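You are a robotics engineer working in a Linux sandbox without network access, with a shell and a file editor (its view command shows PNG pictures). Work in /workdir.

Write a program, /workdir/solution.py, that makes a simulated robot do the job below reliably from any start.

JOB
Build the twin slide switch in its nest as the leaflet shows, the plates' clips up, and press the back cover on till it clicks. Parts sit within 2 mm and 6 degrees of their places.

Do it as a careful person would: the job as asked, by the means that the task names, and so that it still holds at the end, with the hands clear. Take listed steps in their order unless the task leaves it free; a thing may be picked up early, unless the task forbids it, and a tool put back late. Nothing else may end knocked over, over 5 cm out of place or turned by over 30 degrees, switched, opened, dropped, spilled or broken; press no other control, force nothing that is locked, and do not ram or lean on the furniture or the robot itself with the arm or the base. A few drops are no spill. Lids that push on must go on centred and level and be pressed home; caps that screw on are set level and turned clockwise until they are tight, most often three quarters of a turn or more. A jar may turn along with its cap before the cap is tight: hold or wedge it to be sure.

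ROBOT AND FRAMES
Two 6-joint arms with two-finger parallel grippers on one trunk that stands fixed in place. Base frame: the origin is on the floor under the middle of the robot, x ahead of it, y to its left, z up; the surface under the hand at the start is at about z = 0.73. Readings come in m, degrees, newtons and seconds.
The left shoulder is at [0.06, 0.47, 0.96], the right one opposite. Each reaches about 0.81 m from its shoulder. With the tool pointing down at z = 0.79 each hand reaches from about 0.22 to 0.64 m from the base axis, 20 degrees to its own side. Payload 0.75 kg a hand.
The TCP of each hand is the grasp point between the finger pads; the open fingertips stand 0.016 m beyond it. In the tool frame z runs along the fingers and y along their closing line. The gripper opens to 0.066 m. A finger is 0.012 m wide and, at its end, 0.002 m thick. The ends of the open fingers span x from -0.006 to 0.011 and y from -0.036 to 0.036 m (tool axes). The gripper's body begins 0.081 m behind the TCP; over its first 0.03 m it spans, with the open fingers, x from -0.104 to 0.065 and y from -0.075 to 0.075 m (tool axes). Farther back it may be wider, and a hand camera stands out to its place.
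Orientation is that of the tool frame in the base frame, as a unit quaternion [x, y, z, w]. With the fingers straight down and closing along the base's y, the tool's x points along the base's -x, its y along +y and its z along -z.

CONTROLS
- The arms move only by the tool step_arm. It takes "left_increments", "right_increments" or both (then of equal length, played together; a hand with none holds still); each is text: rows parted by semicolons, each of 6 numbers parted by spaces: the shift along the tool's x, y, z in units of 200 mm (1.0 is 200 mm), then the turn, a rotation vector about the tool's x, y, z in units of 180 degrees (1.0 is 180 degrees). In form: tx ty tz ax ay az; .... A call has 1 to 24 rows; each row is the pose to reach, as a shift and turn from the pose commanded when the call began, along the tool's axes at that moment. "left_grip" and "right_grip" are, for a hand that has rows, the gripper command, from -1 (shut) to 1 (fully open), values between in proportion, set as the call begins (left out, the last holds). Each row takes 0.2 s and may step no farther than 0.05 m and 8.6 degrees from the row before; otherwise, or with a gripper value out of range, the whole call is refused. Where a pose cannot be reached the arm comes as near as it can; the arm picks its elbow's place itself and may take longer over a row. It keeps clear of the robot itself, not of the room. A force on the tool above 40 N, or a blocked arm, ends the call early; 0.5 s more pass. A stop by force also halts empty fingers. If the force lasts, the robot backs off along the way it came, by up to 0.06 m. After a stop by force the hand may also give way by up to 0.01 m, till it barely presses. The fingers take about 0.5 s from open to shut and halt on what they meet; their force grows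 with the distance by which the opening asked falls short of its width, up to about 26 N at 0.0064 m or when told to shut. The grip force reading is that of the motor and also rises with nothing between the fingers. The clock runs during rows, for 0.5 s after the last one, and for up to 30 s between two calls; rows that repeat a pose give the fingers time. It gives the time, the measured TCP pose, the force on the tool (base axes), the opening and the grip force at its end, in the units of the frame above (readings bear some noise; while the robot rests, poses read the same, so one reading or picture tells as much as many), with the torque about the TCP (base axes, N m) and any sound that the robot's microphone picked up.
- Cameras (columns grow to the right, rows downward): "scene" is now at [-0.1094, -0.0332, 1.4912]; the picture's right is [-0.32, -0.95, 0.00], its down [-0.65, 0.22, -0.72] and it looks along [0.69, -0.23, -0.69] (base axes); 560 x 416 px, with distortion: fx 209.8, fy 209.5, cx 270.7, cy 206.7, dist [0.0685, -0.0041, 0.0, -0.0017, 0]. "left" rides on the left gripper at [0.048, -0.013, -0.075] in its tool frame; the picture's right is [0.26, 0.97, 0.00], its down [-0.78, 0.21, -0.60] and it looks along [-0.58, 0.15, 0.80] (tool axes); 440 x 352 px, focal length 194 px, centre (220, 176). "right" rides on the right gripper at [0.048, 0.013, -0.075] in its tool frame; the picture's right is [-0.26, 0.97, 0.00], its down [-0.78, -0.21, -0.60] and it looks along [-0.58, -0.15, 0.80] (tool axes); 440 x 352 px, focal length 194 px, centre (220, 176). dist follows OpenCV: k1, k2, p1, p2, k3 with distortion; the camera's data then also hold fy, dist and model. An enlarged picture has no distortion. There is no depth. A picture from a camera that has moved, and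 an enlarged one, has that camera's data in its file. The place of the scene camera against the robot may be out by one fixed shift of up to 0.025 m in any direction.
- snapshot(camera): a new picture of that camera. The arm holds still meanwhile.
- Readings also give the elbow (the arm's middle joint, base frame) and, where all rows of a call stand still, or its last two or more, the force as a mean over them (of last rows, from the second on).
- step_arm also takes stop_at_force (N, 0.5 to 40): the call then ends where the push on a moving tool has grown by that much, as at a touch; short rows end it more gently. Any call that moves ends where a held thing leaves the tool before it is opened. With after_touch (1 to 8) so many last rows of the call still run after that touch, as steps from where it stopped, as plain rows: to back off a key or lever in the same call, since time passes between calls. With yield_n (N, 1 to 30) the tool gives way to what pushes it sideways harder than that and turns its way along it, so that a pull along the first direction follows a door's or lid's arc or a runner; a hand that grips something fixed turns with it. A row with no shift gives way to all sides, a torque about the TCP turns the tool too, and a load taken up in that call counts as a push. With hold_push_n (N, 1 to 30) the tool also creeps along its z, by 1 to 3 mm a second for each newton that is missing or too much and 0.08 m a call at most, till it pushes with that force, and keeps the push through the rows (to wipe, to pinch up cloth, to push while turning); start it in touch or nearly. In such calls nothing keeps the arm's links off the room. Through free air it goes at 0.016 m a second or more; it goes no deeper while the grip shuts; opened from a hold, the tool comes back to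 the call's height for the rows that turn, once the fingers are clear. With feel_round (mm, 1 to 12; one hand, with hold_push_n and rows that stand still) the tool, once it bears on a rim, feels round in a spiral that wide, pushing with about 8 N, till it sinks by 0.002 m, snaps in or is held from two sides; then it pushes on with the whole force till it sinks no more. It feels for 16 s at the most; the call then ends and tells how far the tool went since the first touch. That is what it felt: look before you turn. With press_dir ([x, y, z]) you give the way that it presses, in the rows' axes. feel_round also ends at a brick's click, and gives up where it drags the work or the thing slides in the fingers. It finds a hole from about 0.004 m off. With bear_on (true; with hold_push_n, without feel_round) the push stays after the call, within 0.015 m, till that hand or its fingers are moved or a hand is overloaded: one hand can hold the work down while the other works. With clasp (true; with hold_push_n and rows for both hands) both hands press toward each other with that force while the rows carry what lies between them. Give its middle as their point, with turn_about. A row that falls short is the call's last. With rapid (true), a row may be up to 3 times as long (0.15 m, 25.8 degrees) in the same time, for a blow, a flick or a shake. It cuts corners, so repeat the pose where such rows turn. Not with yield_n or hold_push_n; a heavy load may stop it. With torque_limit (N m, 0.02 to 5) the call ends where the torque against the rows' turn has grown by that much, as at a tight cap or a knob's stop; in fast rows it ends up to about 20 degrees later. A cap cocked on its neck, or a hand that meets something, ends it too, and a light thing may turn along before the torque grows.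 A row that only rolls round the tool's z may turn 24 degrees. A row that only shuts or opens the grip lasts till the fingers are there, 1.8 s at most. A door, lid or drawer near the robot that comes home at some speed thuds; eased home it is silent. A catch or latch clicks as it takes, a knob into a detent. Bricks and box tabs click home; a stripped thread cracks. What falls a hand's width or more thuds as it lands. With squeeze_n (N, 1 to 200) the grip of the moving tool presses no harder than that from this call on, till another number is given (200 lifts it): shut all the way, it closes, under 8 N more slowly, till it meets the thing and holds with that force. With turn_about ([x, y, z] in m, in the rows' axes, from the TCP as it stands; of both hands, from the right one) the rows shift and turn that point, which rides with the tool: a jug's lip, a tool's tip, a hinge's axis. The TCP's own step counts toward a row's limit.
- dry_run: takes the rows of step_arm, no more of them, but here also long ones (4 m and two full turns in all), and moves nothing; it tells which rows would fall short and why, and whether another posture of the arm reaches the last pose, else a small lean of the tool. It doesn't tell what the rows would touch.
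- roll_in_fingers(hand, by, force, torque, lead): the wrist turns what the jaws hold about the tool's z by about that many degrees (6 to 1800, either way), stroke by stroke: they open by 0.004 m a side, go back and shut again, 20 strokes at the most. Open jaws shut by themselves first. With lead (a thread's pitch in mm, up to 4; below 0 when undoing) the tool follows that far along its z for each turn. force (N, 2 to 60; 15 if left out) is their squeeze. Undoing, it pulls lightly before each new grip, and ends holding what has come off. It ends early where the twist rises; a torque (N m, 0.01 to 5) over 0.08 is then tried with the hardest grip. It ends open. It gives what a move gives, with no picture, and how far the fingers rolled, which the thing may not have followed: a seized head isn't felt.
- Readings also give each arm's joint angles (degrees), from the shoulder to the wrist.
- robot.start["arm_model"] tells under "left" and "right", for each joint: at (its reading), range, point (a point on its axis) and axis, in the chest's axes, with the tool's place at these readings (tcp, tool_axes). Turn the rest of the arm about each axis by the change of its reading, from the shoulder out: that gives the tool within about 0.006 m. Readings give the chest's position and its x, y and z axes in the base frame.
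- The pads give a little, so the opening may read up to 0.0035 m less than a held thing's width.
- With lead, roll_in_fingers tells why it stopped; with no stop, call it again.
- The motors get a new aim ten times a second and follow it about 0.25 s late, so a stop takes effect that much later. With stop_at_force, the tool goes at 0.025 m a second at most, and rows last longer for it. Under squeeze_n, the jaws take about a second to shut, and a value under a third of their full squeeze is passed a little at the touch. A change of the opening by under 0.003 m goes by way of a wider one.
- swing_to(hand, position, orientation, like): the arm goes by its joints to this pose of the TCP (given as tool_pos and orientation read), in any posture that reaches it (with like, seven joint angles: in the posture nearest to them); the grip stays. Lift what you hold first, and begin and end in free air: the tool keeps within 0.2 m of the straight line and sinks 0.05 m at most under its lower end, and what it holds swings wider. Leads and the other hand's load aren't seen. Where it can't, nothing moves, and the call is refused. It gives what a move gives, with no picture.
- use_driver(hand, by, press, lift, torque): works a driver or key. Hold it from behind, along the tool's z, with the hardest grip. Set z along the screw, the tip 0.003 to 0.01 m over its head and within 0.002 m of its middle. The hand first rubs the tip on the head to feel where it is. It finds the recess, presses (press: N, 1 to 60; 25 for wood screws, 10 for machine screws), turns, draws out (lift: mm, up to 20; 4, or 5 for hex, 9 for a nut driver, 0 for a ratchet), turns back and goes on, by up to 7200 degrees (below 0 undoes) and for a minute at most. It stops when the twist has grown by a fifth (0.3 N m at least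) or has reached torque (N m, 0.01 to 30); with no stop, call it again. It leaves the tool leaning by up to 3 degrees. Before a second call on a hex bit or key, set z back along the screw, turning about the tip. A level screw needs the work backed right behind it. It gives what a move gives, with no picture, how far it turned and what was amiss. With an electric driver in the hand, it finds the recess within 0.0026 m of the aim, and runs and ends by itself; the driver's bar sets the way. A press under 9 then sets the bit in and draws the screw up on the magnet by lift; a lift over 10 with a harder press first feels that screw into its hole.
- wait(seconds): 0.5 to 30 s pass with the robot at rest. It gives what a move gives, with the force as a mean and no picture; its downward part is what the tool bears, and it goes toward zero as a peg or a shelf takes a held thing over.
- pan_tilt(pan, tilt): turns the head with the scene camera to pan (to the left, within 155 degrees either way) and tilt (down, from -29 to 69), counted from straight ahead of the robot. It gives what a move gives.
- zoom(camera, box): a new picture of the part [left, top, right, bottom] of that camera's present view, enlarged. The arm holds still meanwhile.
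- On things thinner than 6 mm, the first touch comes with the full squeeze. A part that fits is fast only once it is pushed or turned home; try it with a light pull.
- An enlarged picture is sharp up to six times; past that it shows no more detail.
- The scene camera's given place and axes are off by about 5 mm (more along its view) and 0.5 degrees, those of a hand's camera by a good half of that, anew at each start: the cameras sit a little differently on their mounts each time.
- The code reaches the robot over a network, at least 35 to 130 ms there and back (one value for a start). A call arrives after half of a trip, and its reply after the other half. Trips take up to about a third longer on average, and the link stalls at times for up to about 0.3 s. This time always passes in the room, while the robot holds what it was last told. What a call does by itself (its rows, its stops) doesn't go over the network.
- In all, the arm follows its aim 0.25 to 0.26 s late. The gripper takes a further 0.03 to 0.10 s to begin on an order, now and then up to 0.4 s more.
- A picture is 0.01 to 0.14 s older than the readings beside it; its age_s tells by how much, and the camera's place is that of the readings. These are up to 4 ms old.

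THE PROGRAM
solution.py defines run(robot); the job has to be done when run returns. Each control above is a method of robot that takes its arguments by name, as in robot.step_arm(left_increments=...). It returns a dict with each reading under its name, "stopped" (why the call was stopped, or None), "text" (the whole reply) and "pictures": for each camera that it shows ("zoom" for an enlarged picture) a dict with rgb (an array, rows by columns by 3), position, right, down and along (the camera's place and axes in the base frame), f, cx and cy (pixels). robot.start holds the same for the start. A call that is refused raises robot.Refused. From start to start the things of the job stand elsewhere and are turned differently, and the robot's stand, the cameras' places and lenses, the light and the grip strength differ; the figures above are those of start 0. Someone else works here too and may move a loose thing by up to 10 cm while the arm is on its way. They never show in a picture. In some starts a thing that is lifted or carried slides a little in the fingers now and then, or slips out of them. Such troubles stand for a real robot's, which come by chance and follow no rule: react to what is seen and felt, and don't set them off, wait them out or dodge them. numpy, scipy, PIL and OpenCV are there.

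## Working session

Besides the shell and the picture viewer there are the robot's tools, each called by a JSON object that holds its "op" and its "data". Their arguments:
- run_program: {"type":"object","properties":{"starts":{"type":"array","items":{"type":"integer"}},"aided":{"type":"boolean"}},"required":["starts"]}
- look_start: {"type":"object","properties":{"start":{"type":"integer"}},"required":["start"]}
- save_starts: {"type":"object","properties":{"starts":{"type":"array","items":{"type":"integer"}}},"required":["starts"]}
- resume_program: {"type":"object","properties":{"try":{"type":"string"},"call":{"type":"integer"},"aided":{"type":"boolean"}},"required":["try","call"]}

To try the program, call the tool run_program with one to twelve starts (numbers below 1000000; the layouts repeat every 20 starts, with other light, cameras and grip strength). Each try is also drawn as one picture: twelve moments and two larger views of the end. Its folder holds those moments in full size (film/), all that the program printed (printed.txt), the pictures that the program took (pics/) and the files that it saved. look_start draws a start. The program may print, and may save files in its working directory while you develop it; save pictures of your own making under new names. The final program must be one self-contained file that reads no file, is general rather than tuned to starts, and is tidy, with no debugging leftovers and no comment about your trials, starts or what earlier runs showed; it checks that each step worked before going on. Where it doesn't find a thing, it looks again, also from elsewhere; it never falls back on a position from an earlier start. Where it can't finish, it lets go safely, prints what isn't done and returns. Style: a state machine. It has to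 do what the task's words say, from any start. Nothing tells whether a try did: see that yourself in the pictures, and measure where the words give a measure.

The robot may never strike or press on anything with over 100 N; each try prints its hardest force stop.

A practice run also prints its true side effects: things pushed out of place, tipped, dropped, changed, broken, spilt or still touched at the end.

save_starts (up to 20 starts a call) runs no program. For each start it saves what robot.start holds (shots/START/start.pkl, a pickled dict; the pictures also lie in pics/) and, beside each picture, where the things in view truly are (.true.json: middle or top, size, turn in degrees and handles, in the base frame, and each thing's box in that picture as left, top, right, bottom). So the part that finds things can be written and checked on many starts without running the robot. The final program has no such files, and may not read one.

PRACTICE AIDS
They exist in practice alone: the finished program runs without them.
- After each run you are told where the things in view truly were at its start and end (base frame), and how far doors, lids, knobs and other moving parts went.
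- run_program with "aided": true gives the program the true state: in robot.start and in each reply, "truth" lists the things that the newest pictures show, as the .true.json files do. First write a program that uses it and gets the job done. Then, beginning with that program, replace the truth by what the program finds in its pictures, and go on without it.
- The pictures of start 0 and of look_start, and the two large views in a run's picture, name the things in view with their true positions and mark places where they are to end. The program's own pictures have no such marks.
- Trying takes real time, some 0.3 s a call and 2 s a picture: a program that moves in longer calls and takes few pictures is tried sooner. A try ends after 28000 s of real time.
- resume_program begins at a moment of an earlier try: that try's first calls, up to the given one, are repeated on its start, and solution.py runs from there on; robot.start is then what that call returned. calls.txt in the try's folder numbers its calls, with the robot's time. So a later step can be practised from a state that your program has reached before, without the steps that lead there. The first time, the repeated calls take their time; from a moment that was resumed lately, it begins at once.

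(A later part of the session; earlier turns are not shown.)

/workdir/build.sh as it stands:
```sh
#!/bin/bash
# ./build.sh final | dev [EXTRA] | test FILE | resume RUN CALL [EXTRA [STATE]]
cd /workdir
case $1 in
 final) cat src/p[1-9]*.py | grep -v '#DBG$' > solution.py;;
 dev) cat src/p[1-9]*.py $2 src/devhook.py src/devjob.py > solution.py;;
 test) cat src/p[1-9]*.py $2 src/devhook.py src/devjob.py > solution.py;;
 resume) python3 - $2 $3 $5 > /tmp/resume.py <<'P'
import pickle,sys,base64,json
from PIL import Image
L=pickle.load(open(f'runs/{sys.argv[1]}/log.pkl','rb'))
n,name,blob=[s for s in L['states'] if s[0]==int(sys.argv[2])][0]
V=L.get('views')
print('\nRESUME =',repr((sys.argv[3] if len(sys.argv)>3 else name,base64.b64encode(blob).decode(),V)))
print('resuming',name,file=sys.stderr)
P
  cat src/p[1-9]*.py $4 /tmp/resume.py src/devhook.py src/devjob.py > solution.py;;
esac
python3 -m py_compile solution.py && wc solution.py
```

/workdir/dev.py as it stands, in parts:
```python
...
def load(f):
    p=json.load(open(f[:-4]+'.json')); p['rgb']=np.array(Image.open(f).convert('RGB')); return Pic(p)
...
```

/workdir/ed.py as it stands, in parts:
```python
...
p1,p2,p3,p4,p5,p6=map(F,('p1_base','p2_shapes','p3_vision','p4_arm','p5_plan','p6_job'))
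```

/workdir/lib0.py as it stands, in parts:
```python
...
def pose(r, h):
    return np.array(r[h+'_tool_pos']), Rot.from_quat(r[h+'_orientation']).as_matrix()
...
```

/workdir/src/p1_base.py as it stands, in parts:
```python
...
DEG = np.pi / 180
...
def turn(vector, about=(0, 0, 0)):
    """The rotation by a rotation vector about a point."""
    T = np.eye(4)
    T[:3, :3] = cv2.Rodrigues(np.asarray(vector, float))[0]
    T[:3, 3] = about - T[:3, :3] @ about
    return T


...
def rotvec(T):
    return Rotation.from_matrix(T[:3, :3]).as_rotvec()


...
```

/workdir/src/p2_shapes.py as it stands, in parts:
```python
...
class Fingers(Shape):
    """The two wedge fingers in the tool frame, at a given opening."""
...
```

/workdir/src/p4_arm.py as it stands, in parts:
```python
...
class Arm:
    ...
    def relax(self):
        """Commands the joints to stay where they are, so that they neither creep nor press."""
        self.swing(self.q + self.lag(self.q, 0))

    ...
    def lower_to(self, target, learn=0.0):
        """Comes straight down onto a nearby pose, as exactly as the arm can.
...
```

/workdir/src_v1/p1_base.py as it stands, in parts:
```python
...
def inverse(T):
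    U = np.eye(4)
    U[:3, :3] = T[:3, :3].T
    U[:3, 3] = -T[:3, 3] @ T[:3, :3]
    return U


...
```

```bash
cd /workdir && cp -r src src_v14 && python3 - <<'E'
from ed import *
p6("""        arm.lower_to(target)
        arm.relax()
        if arm.pose[2, 3] > target""", """        # The hand keeps close to the lean for which there is known to be room.
        lean = rotvec(inverse(pick.pose) @ target)[1]
        target = target @ turn((np.clip(lean, -3 * DEG, 3 * DEG) - lean) * Y, Fingers.TIP)
        arm.lower_to(target)
        arm.relax()
        if arm.pose[2, 3] > target""")
E
grep -h "low look" runs/03[6-9]*/printed.txt | head -5; cat notes.py; cat src/devhook.py src/devjob.py; cat fin.py
```

```text
import pickle,sys
L=pickle.load(open(f'/workdir/runs/{sys.argv[1]}/log.pkl','rb'))
a=int(sys.argv[2]) if len(sys.argv)>2 else 0; b=int(sys.argv[3]) if len(sys.argv)>3 else 10**9
for n,t in L['notes']:
    if a<=n<=b: print(n,t)


# ================================================================ DEV HOOK (not in the final program)
import pickle as _pk, time as _time, traceback as _tb
np.set_printoptions(precision=2, suppress=True, linewidth=200)
_LOG = {'calls': [], 'fits': [], 'notes': []}
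def dbg(*a):
    _LOG['notes'].append((len(_LOG['calls']) - 1, ' '.join(str(x) for x in a)))
class _Logged:
    def __init__(s, robot):
        s._r = robot; s.start = robot.start; s.Refused = robot.Refused
        _LOG['views'] = RESUME[2] if globals().get('RESUME') else {c: dict({k: np.array(p[k]).tolist() for k in ('f', 'cx', 'cy', 'position', 'right', 'down', 'along')}, rgb=np.shape(p['rgb'])) for c, p in robot.start['pictures'].items()}
        _LOG['calls'].append(('start', {}, {k: v for k, v in robot.start.items() if k != 'pictures'}))
    def __getattr__(s, name):
        if name.startswith('__'): raise AttributeError(name)
        def f(**kw):
            try: r = getattr(s._r, name)(**kw)
            except s.Refused as e:
                dbg('REFUSED', name, e); print('REFUSED', name, e); raise
            _LOG['calls'].append((name, kw, {k: v for k, v in r.items() if k != 'pictures'}))
            for p in r.get('pictures', {}).values(): p['tag'] = len(_LOG['calls']) - 1
            return r
        return f
_pinit = Picture.__init__
def _pi(self, data):
    _pinit(self, data); self.tag = data.get('tag', 0)
Picture.__init__ = _pi
def _sname(sh):
    if isinstance(sh, Fingers): return ('Fingers', 2 * abs(sh.corners[0][0][1]))
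    return next((k for k, v in globals().items() if v is sh and k.isupper()), '?')
_fit, _search, _depth = fit, search, [0]
def _rec(kind, picture, shape, pose, r, others):
    _LOG['fits'].append(dict(kind=kind, tag=picture.tag, cam=picture.pose.copy(), shape=_sname(shape), start=pose, pose=r.pose, q=r.quality, seen=r.seen,
                             others=[(_sname(s), T) for s, T in others]))
def fit(picture, shape, colour, pose, spread, others=(), *a, **k):
    r = _fit(picture, shape, colour, pose, spread, others, *a, **k)
    if not _depth[0]: _rec('fit', picture, shape, pose, r, others)
    return r
def search(picture, shape, colour, poses, radius, spread, others=(), *a, **k):
    _depth[0] += 1
    try: r = _search(picture, shape, colour, poses, radius, spread, others, *a, **k)
    finally: _depth[0] -= 1
    _rec('search', picture, shape, poses[0], r, others)
    return r
_measure = measure
def measure(picture, shape, colour, pose, spread, others=(), *a, **k):
    _depth[0] += 1
    try: r = _measure(picture, shape, colour, pose, spread, others, *a, **k)
    finally: _depth[0] -= 1
    _rec('measure', picture, shape, pose, r, others)
    return r
_held = measure_held
def measure_held(picture, shape, colour, pose, spread, others=(), *a, **k):
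    _depth[0] += 1
    try: r = _held(picture, shape, colour, pose, spread, others, *a, **k)
    finally: _depth[0] -= 1
    _rec('measure', picture, shape, pose, r, others)
    return r
_run = run
def run(robot):
    try: _run(_Logged(robot))
    except Exception: print(_tb.format_exc()[-900:])
    finally:
        if not globals().get('REPLAY'): _pk.dump(_LOG, open('log.pkl', 'wb'))

import io as _io, zlib as _zl, base64 as _b64
_LOG['states'] = []
class _P(_pk.Pickler):
    def persistent_id(s, o):
        if isinstance(o, _Logged): return 'robot'
        if isinstance(o, Picture): return 'None'
        if isinstance(o, (Kind, Shape, Step)): 
            if isinstance(o, Step): return 'STEPS[%d]' % STEPS.index(o)
            return next(k for k, v in globals().items() if v is o and k.isupper())
        if type(o).__module__ == __name__ and not isinstance(o, type):
            return None
        if isinstance(o, type) and o.__name__ in globals() and globals()[o.__name__] is o: return o.__name__
def _freeze(job):
    f = _io.BytesIO(); _P(f).dump(job); return _zl.compress(f.getvalue(), 4)
def _thaw(blob, robot):
    u = _pk.Unpickler(_io.BytesIO(_zl.decompress(blob))); u.persistent_load = lambda k: eval(k, globals(), {'robot': robot}); return u.load()
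def enter(job, state):
    t = [c[2]['time_s'] for c in _LOG['calls'] if 'time_s' in c[2]][-1]
    dbg(state.__name__.upper(), 't=%.0f' % t)
    if not globals().get('REPLAY'):
        _LOG['states'].append((len(_LOG['calls']) - 1, state.__name__, _freeze(job)))
    stop = globals().get('STOP')
    if stop and stop(job, state): raise SystemError('STOP')
def trace(job, picture):
    part = job.part
    T = [x for x in _LOG['calls'][picture.tag][2].get('truth', []) if part.kind.name in x['name'] and norm(np.array(x['centre']) - part.centre) < 0.03]
    t = '%s/%.0f' % (T[0]['tilt'] if T else '-', np.arccos(np.clip(part.pose[2, 2], -1, 1)) / DEG)
    dbg('  TILT true/seen', t)
    globals().get('TRACE', lambda *a: 0)(job, t)
def show_pose(T, kind):
    return '%s yaw %.0f tilt %.0f' % (np.round(apply(T, kind.shape.centre) / MM, 1), np.arctan2(T[1, 0], T[0, 0]) / DEG, np.arccos(min(1, T[2, 2])) / DEG)
def show_pick(p):
    return ('TWIST%d ' % p.twist if p.twist else '') + 'cost %.1f %s lean %.0f (on part %.0f) width %.0f open %.0f q %s' % (p.cost, p.arm.side, np.arccos(min(1, -p.pose[2, 2])) / DEG, np.arccos(min(1, -p.grasp[2, 2])) / DEG, p.width / MM, p.opening / MM, np.round(p.arm.joints(p.pose)[0] / DEG))
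if globals().get('RESUME'):
    def _run(robot):
        robot.start = dict(robot.start, pictures={c: dict(v, rgb=np.zeros(v['rgb'])) for c, v in RESUME[2].items()})
        job = _thaw(_b64.b64decode(RESUME[1]), robot)
        job.run(getattr(job, RESUME[0]))
# final truth offsets (dx,dy,dz mm) from the nominal places, from the last aided truth of each part
import pickle,numpy as np,sys
for r in sys.argv[1:]:
    L=pickle.load(open(f'/workdir/runs/{r}/log.pkl','rb')); last={}; bad={}
    cov=[x for c in L['calls'][::-1] for x in c[2].get('truth',[]) if 'frame' in x['name']]
    if not cov: continue
    y0=round((cov[0]['centre'][1]*1e3+80)/50)*50-80
    for c in L['calls']:
        for x in c[2].get('truth',[]):
            p=np.round(np.array(x['centre'])*1e3); k=[w for w in('frame','slider','plate','terminal','cover') if w in x['name'] and 'punch' not in x['name']]
            if not k or abs(p[1]-y0)>12 or abs(p[0]-490)>28 or p[2]>790: continue
            x0=490 if k[0] in('frame','cover') else 508 if p[0]>490 else 472
            last[k[0][0].upper()+('' if x0==490 else 'f' if x0>490 else 'n')]=(int(p[0]-x0),int(p[1]-y0),int(p[2]-dict(frame=756,slider=748,plate=760,terminal=772,cover=763)[k[0]]))
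            key=k[0][0].upper()+('' if x0==490 else 'f' if x0>490 else 'n')
            yaw=(x['yaw']+90+180)%360-180 if k[0]=='plate' else x['yaw']%180-90
            bad[key]=' BAD %s yaw %s tilt %s'%(x['name'],x['yaw'],x['tilt']) if abs(yaw)>4 or x['tilt']>4 or k[0]=='slider' and ('red' in x['name'])!=(x0>490) else ''
    print(r,''.join(bad.values()),'' if len(last)==8 else 'BAD count',' '.join('%s%d,%d%s%s'%(k,v[0],v[1],',%d'%v[2] if v[2] else '','*' if np.linalg.norm(v)>=2 else '') for k,v in sorted(last.items(),key=lambda kv:'FSPTC'.index(kv[0][0]))))
```

```bash
cd /workdir && cat src/p3*
```

```text
# ---------------------------------------------------------------- seeing

# A pose, how well the picture bears it out, the share of its edges in view, and the pose's covariance.
Sighting = namedtuple('Sighting', 'pose quality seen doubt', defaults=(0.0, 0.0, np.eye(6)))
QUALITY = attrgetter('quality')


class Picture:
    """An undistorted picture and the pose of its camera."""

    def __init__(self, data):
        self.rgb = np.asarray(data['rgb'])[..., :3].astype(np.float32)
        self.size = np.array(self.rgb.shape[1::-1])
        self.focal, self.middle = data['f'], np.array([data['cx'], data['cy']]) - 0.5
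        self.pose = shift(data['position'])
        axes = np.array([data['right'], data['down'], data['along']]).T
        self.pose[:3, :3] = Rotation.from_matrix(axes).as_matrix()
        self.smooth = cv2.GaussianBlur(self.rgb, (0, 0), 0.8)
        self.maps = None

    @property
    def eye(self):
        return self.pose[:3, 3]

    def pixels(self, points):
        local = apply(inverse(self.pose), points)
        return self.middle + self.focal * local[..., :2] / np.maximum(local[..., 2:], 0.005)

    def scale(self, point):
        """The size of a pixel at a point."""
        return (point - self.eye) @ self.pose[:3, 2] / self.focal

    def rays(self, pixels):
        flat = (pixels - self.middle) / self.focal
        return np.concatenate([flat, np.ones_like(flat[..., :1])], -1) @ self.pose[:3, :3].T

    def ground(self, pixels, height):
        rays = self.rays(pixels)
        return self.eye + rays * (height - self.eye[2]) / rays[..., 2:]

    def slide(self, pose, point, rise):
        """The pose, moved along the line of sight to a point till it has risen by that much."""
        return shift((self.eye - point) * rise / (self.eye - point)[2]) @ pose

    def shows(self, pixels, border=3):
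        return np.all((pixels > border) & (pixels < self.size - 1 - border), -1)

    def silhouette(self, things, grow=0):
        """A mask of the (shape, pose) pairs, grown by some pixels."""
        mask = np.zeros(self.rgb.shape[:2], np.uint8)
        for shape, pose in things:
            for corners in self.pixels(apply(pose, shape.corners)):
                hull = cv2.convexHull(np.round(corners * 8).astype(np.int32))
                cv2.fillConvexPoly(mask, hull, 1, shift=3)
        return cv2.dilate(mask, np.ones((2 * int(grow) + 1,) * 2, np.uint8)) > 0

    def colour(self, name):
        """How much each pixel has the named colour."""
        if self.maps is None:
            self.maps = {key: value.astype(np.float32) for key, value in colour_maps(self.smooth).items()}
        return self.maps[name]


def colour_maps(rgb):
    """How much each pixel has each colour, judged against the green mat around it."""
    logs = np.log(rgb + 8)
    light, a, b = logs.mean(2), logs[..., 0] - logs[..., 1], logs[..., 2] - logs[..., 1]
    tone, greenish = np.dstack([light, a, b]), (np.abs(a + b + 0.34) < 0.12) & (a < 0.05) & (b < -0.03)
    usual = np.median(tone[greenish], 0) if greenish.mean() > 0.02 else np.array([4.8, -0.17, -0.16])
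    weight = (norm((tone - usual) * [0.12, 1, 1]) < 0.08).astype(np.float32)[..., None]
    sums = cv2.resize(np.dstack([tone * weight, weight]), None, fx=1 / 8, fy=1 / 8, interpolation=cv2.INTER_AREA)
    sums = cv2.resize(cv2.GaussianBlur(sums, (0, 0), 5), rgb.shape[1::-1])
    light, a, b = np.moveaxis(tone - (sums[..., :3] + 0.02 * usual) / (sums[..., 3:] + 0.02), 2, 0)
    strength, hue = np.hypot(a - 0.16, b - 0.14), np.arctan2(b - 0.14, a - 0.16) / DEG
    greyness = 0.78 * a + 0.62 * b
    dull = ramp(-strength, -0.22, 0.1)
    warm = ramp(strength, 0.2, 0.12) * ramp(hue, -85, 20) * ramp(-hue, -30, 20)
    return {'green': ramp(-greyness, 0.13, 0.1),
            'red': warm * ramp(hue, -19, 10),
            'brown': warm * ramp(-hue, 17, 10),
            'dark': np.maximum(dull * ramp(greyness, 0.09, 0.08) * ramp(-light, 0, 0.4), ramp(-light, 1.1, 0.4)),
            'pale': dull * ramp(greyness, 0.075, 0.07) * ramp(light, -0.6, 0.4),
            'mat': ramp(-np.hypot(a, b), -0.11, 0.08) * ramp(light, -1.1, 0.3)}


def zoom(robot, camera, pose, points):
    """An enlarged picture of the points, by a camera that has about this pose."""
    view = robot.start['pictures'][camera]
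    size = np.array(np.shape(view['rgb'])[1::-1])
    local = apply(inverse(pose), np.reshape(points, (-1, 3)))
    flat = local[:, :2] / np.maximum(local[:, 2:], 0.02)
    pixels = np.clip(view['f'] * flat + (view['cx'], view['cy']), 0, size)
    half = np.clip(np.max(np.ptp(pixels, axis=0) / size), 1 / 6, 1) * size / 2
    middle = np.clip((pixels.min(0) + pixels.max(0)) / 2, half, size - half)
    box = np.round(np.r_[middle - half, middle + half]).astype(int).tolist()
    return Picture(robot.zoom(camera=camera, box=box)['pictures']['zoom'])


def cube(centre, half):
    return centre + half * np.array(list(product((-1, 1), repeat=3)))


def sample(image, pixels):
    pixels = pixels.astype(np.float32)
    return cv2.remap(image, pixels[..., 0], pixels[..., 1], cv2.INTER_LINEAR, borderMode=cv2.BORDER_REPLICATE)


def edges_in_view(picture, shape, pose, others):
    """The shape's edge points that the picture shows, and their share of those that it could show."""
    points, along, weight = shape.face.edges(apply(inverse(pose), picture.eye))
    world = apply(pose, points)
    keep = picture.shows(picture.pixels(world))
    for other, other_pose in others:
        back = inverse(other_pose)
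        grow = 0.6 * MM if isinstance(other, Fingers) else 0.3 * MM
        keep &= ~other.hides(apply(back, world), apply(back, picture.eye), grow)
    return points[keep], along[keep], weight[keep], weight[keep].sum() / max(weight.sum(), 1e-9)


def edge_normals(picture, pose, points, along):
    pixels = picture.pixels(apply(pose, points))
    tangent = picture.pixels(apply(pose, points + 0.1 * MM * along)) - pixels
    return pixels, tangent[:, ::-1] * [-1, 1] / (norm(tangent)[:, None] + 1e-12)


def nearest_edges(picture, pixels, normals, reach, colour, outline):
    """For each pixel, the distance along its normal to a picture edge and that edge's contrast.
    The normals point outward, and on the outline an edge where the thing's colour ends is preferred."""
    steps = np.arange(-np.ceil(reach) - 1, np.ceil(reach) + 1.5, 0.5)
    lines = pixels[:, None] + normals[:, None] * steps[:, None]
    tangent = (normals[:, ::-1] * [1, -1])[:, None]
    profile = sum(sample(picture.smooth, lines + side * tangent) for side in (-2, 0, 2)) / 3
    slope = norm(profile[:, 2:] - profile[:, :-2]) / np.sqrt(profile[:, 1:-1].mean(2) / 100 + 0.1)
    peaks = (slope[:, 1:-1] >= slope[:, 2:]) & (slope[:, 1:-1] > slope[:, :-2])
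    inner, outer = (sample(picture.colour(colour), lines[:, 2:-2] + side * normals[:, None]) for side in (-2, 2))
    liking = np.exp(1.5 * outline[:, None] * (inner - outer) - (steps[2:-2] / reach) ** 2)
    best = np.argmax(np.sqrt(slope[:, 1:-1]) * peaks * liking, 1)
    row = np.arange(len(pixels))
    a, b, c = (slope[row, best + k] for k in range(3))
    return steps[best + 2] + np.clip(0.25 * (a - c) / np.minimum(a - 2 * b + c, -1e-6), -1, 1), b * peaks[row, best]


def fit(picture, shape, colour, pose, spread, others=(), reach=2.5, prior=None, axes=np.eye(3)):
    """Draws a pose onto the picture's edges within reach (mm). The spread says how far the pose
    may lie from the prior: along the axes in mm, then about them in degrees."""
    prior = pose if prior is None else prior
    stiffness = 1 / (np.array(spread) * UNITS) ** 2
    scale = picture.scale(apply(pose, shape.centre))
    wide, tight = max(reach * MM / scale, 2.5), max(0.5 * MM / scale, 1.5)
    for span in np.maximum(np.geomspace(wide, 0.7 * tight, 8), tight):
        points, along, weight, seen = edges_in_view(picture, shape, pose, others)
        if len(points) < 12:
            return Sighting(pose)
        pixels, normals = edge_normals(picture, pose, points, along)
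        miss, contrast = nearest_edges(picture, pixels, normals, span, colour, weight == 1)
        centre, world = apply(pose, shape.centre), apply(pose, points)
        push = np.c_[normals * picture.focal, -np.sum(normals * (pixels - picture.middle), 1)]
        push = push @ picture.pose[:3, :3].T / (picture.scale(world) * picture.focal)[:, None]
        rates = np.c_[push @ axes, np.cross(world - centre, push) @ axes]
        astray = np.r_[(centre - apply(prior, shape.centre)) @ axes, rotvec(pose @ inverse(prior)) @ axes]
        trust = 0.25 * weight * np.minimum(contrast / 12, 1) / (1 + (0.35 * MM / scale) ** 2)
        step = np.zeros(6)
        for width in (0.7, 0.4, 0.3):
            w = trust / (1 + ((miss - rates @ step) / (width * span)) ** 2) ** 2
            evidence = rates.T @ (rates * w[:, None])
            step = np.linalg.solve(evidence + np.diag(stiffness), rates.T @ (w * miss) - stiffness * astray)
        pose = shift(axes @ step[:3]) @ turn(axes @ step[3:], centre) @ pose
    found = ramp(contrast, 4, 4) * np.exp(-((miss - rates @ step) / (0.7 * tight)) ** 2)
    return Sighting(pose, np.sum(weight * found) / weight.sum(), seen, inverse(evidence + np.eye(6)))


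def near_and_far(picture, shape, colour, poses, spread, others, axes=np.eye(3), wide=(4, 4, 4, 10, 10, 10)):
    """Fits a thing close to one of the poses that it should have, and within the wide spread of the first."""
    pose, centre = poses[0], apply(poses[0], shape.centre)
    near = max((fit(picture, shape, colour, start, spread, others, 2.0, axes=axes) for start in poses), key=QUALITY)
    starts = [near.pose, shift(wide[2] * MM * axes[:, 2]) @ pose]
    starts += [turn(side * wide[3 + k] * DEG * axes[:, k], centre) @ pose for k in (0, 1) for side in (-1.2, 1.2)]
    far = max((fit(picture, shape, colour, start, wide, others, 3.5, pose, axes) for start in starts), key=QUALITY)
    return near, far


def outdoes(picture, shape, far, near, others, least):
    """Whether one sighting matches clearly better than another, and their edges lie at least so many mm apart."""
    points, along, weight, _ = edges_in_view(picture, shape, near.pose, others)
    pixels, normals = edge_normals(picture, near.pose, points, along)
    apart = np.sum((picture.pixels(apply(far.pose, points)) - pixels) * normals, 1) * picture.scale(near.pose[:3, 3])
    apart = np.sqrt(np.sum(weight * apart ** 2) / max(weight.sum(), 1))
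    dbg('    near %.2f far %.2f apart %.2f' % (near.quality, far.quality, apart / MM), np.r_[apply(far.pose, shape.centre) - apply(near.pose, shape.centre), rotvec(far.pose @ inverse(near.pose))] / UNITS)  #DBG
    return far.quality > near.quality + 0.12 and apart > least * MM


def measure(picture, shape, colour, poses, spread, others, least=0.65):
    """Finds a thing in one of the poses that it should have, unless the picture clearly shows it in another."""
    near, far = near_and_far(picture, shape, colour, poses, spread, others)
    return far if outdoes(picture, shape, far, near, others, least) else near


def measure_held(picture, shape, colour, pose, slack, others, axes):
    """Finds a thing between the pads of a tool with these axes. The better a free fit matches, the more of its shift
    is believed; its turn only if that shows clearly. Blur makes small things seem a little nearer than they are."""
    near, far = near_and_far(picture, shape, colour, [pose], slack * np.array([1.5, 0.5, 1, 1.5, 2, 1.2]), others, axes,
                             (4, 0.7, 4, 2, 10, 2))
    sight = apply(far.pose, shape.centre) - picture.eye
    slide = picture.eye + sight - apply(near.pose, shape.centre)
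    back = sight / norm(sight) * 0.8 * MM * (shape.radius < 30 * MM)
    if outdoes(picture, shape, far, near._replace(pose=shift(slide) @ near.pose), others, 0.6):
        return far._replace(pose=shift(back) @ far.pose)
    return near._replace(pose=shift(ramp(far.quality - near.quality, 0.1, 0.3) * (slide + back)) @ near.pose)


def colour_match(picture, shape, pose, colour, others):
    """How much more of the colour lies inside the shape's outline than just outside it, on its worst sides."""
    centre = apply(pose, shape.centre)
    band = max(2.5 * MM / picture.scale(centre), 2)
    inside, outside = picture.silhouette([(shape.face, pose)]), ~picture.silhouette([(shape, pose)])
    depth, distance = (cv2.distanceTransform(mask.astype(np.uint8), cv2.DIST_L2, 3) for mask in (inside, outside))
    v, u = np.nonzero((depth + distance > 1) & (depth + distance <= 1 + band))
    keep = np.ones(len(u), bool)
    for other, other_pose in others if len(u) else ():
        if norm(apply(other_pose, other.centre) - centre) < 0.15:
            back = inverse(other_pose)
            near = picture.eye + picture.rays(np.c_[u, v]) * picture.scale(centre) * picture.focal
            keep &= ~other.hides(apply(back, near), apply(back, picture.eye), 0.6 * MM)
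    u, v = u[keep], v[keep]
    column, row = picture.pixels(centre)
    sector = (np.arctan2(v - row, u - column) // (np.pi / 4)) % 8
    amount, within = picture.colour(colour)[v, u], inside[v, u]
    contrasts = np.sort([amount[(sector == k) & within].mean() - amount[(sector == k) & ~within].mean()
                         for k in range(8) if min(np.sum((sector == k) & within), np.sum((sector == k) & ~within)) > 5])
    return (contrasts.mean() + contrasts[:2].mean()) / 2 if len(contrasts) > 2 else 0.0


def isolation(picture, shape, pose, others):
    """The share of bare mat and known things around the shape; it is small for a piece of something larger."""
    band = max(2 * MM / picture.scale(apply(pose, shape.centre)), 2)
    ring = picture.silhouette([(shape, pose)], 2.5 * band) & ~picture.silhouette([(shape, pose)], band)
    return np.r_[np.maximum(picture.colour('mat'), picture.silhouette(others, band))[ring], 1].mean()


def wrong_face(picture, shape, pose):
    """Whether the picture shows a clip or pins where a flat part's blank underside should be, or the reverse."""
    eye = apply(inverse(pose), picture.eye)
    spots = np.dstack([*np.mgrid[-0.75:0.75:57j, -0.6:0.6:21j], np.full((57, 21), eye[2] > 0)]) * shape.high[0]
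    shade = np.log(sample(picture.smooth, picture.pixels(apply(pose, spots))).mean(2) + 8)
    patterned = np.std(shade - cv2.GaussianBlur(shade, (0, 0), 4)) > 0.05
    return patterned != (eye[2] > 0) and abs(eye[2]) > 0.4 * norm(eye)


def lone_lip(picture, plate, colour):
    """The only end (-1, 1) of a plate at which a lip of its slider shows; 0 if the plate lies between both."""
    spots = np.dstack([*np.mgrid[-23:23.1:0.25, -6:7], np.full((185, 13), 2.3)]) * MM
    red, green, _ = np.log(sample(picture.smooth, picture.pixels(apply(plate, spots))).mean(1) + 8).T
    tint = red - green if colour == 'red' else green - red
    ends = np.array([tint[:24].max(), tint[-24:].max()]) - np.median(tint)
    dbg('    lips', ends)  #DBG
    return np.sign(ends[1] - ends[0]) if ends.min() < 0.25 * ends.max() else 0


def match_templates(picture, shape, colour, poses, radius, others):
    """Slides each pose across the picture by up to the radius; gives (score, pose) for its best place."""
    centre = apply(poses[0], shape.centre)
    cell = max(0.9 * MM, picture.scale(centre))
    shrink, span = picture.scale(centre) / cell, int(radius / cell) + 1
    half = span + int(1.6 * shape.radius / cell) + 12
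    origin = picture.pixels(centre) * shrink - half
    grid = (np.dstack(np.mgrid[:2 * half + 1, :2 * half + 1][::-1]) + origin) / shrink
    overhead = [(other, pose) for other, pose in others
                if isinstance(other, Fingers) or apply(pose, other.centre)[2] > centre[2] + 25 * MM]
    blocked = picture.silhouette(overhead, 2 / shrink)
    free = picture.shows(grid, 1) & (sample(blocked.astype(np.float32), grid) < 0.5)
    patch = sample(cv2.GaussianBlur(picture.rgb, (0, 0), 0.7 / shrink), grid)
    dx, dy = (cv2.Sobel(np.sqrt(patch + 10), cv2.CV_32F, *order) / 8 for order in ((1, 0), (0, 1)))
    size = np.sqrt(np.sum(dx * dx + dy * dy, 2)) + 1e-6
    maps = []
    for heading in np.arange(12) * np.pi / 12:
        agree = (norm(dx * np.cos(heading) + dy * np.sin(heading)) / size) ** 8 * np.minimum(size / 0.4, 1)
        agree = cv2.dilate(np.where(free, agree, 0.3).astype(np.float32), np.ones((3, 3), np.uint8))
        maps.append(cv2.GaussianBlur(agree, (0, 0), 0.9))
    maps.append(np.where(free, sample(picture.colour(colour), grid), 0.35).astype(np.float32))
    windows = np.lib.stride_tricks.sliding_window_view(np.array(maps), (2 * span + 1,) * 2, (1, 2))
    probes = np.mgrid[-1:1:19j, -1:1:19j].reshape(2, -1).T * (shape.radius + 3 * MM) / picture.scale(centre)
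    results = []
    for pose in poses:
        middle, back = apply(pose, shape.centre), inverse(pose)
        eye = apply(back, picture.eye)
        points, along, weight = shape.face.edges(eye, 1 + len(shape.face.point) // 170)
        pixels, normals = edge_normals(picture, pose, points, along)
        layer = np.round(np.arctan2(normals[:, 1], normals[:, 0]) / np.pi * 12).astype(int) % 12
        spots = picture.pixels(middle) + probes
        far = apply(back, picture.eye + 3 * picture.rays(spots))
        inside = shape.hides(far, eye)
        ring = shape.hides(far, eye, 3.5 * MM) & ~inside
        pixels = np.r_[pixels, spots[inside], spots[ring]]
        layer = np.r_[layer, np.full(inside.sum() + ring.sum(), 12)]
        weight = np.r_[weight / weight.sum(), inside[inside] * 0.6 / inside.sum(), ring[ring] * -0.6 / ring.sum()]
        u, v = np.clip(np.round(pixels * shrink - origin).astype(int) - span, 0, 2 * (half - span)).T
        score = np.tensordot(weight.astype(np.float32), windows[layer, v, u], 1)
        best = np.array(np.unravel_index(score.argmax(), score.shape))[::-1] - span
        moved = picture.ground(picture.pixels(middle) + best / shrink, middle[2])
        results.append((score.max(), shift(moved - middle) @ pose))
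    return results


def search(picture, shape, colour, poses, radius, spread, others=(), tries=5):
    """The best sighting of a shape that lies within the radius of one of the poses."""
    results = sorted(match_templates(picture, shape, colour, poses, radius, others), key=lambda r: -r[0])
    best, tried = Sighting(poses[0]), []
    for score, pose in results:
        if len(tried) == tries or score < 0.7 * results[0][0]:
            break
        if any(angle(pose, old) < 12 * DEG and norm(pose[:3, 3] - old[:3, 3]) < 5 * MM for old in tried):
            continue
        tried.append(pose)
        found = fit(picture, shape, colour, pose, spread, others, 3.5)
        quality = 0.6 * found.quality + 0.4 * colour_match(picture, shape, found.pose, colour, others)
        best = max(best, found._replace(quality=quality * min(1, 0.3 + found.seen)), key=QUALITY)
    return best._replace(quality=best.quality * min(1, isolation(picture, shape, best.pose, others) / 0.85))


def seek(picture, shape, colour, pose, radius, spread, others):
    """Finds a large thing that lies near the camera, and whose looks therefore change with its place.
    The search begins at poses all over the spread and, unless that settles it, again where it has led."""
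    def around(start, sideways):
        steps = list(product((-1, 0, 1), repeat=4)) * np.array([sideways, sideways, spread[2] * MM, spread[5] * DEG])
        poses = [shift(step[:3]) @ start @ turn(step[3] * Z) for step in sorted(np.unique(steps, axis=0), key=norm)]
        return search(picture, shape, colour, poses, max(radius - sideways, radius / 2), 2.5 * spread, others)

    best = around(pose, spread[:2].max() * MM)
    if best.quality < 0.8:
        spot = picture.ground(picture.pixels(best.pose[:3, 3]), pose[2, 3])
        best = max(best, around(shift(spot - pose[:3, 3]) @ pose, 0), key=QUALITY)
        best = max(best, around(best.pose, 0), key=QUALITY)
    return best
```

```bash
cd /workdir && cat > a_.py <<'E'
import pickle,glob,re,numpy as np
v=[]
for f in sorted(glob.glob('runs/03[6-9]_*/log.pkl')):
    L=pickle.load(open(f,'rb'))
    for n,t in L['notes']:
        if 'low look' in t:
            a=np.array(re.findall(r'-?\d+\.?\d*(?:e[-+]\d+)?',t.split('[')[1]),float)
            v.append(np.hypot(a[3],a[4]))
v=np.array(v);print(len(v),(v>3).sum(),np.sort(v)[-12:])
E
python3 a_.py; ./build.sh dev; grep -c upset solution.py
```

```text
558 0 [0.43863424 0.4414748  0.4494441  0.46872167 0.47381431 0.49648766
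 0.51244512 0.53600373 0.55865911 0.55901699 0.62425956 0.81596569]
  1969  13381 106723 solution.py
3
```

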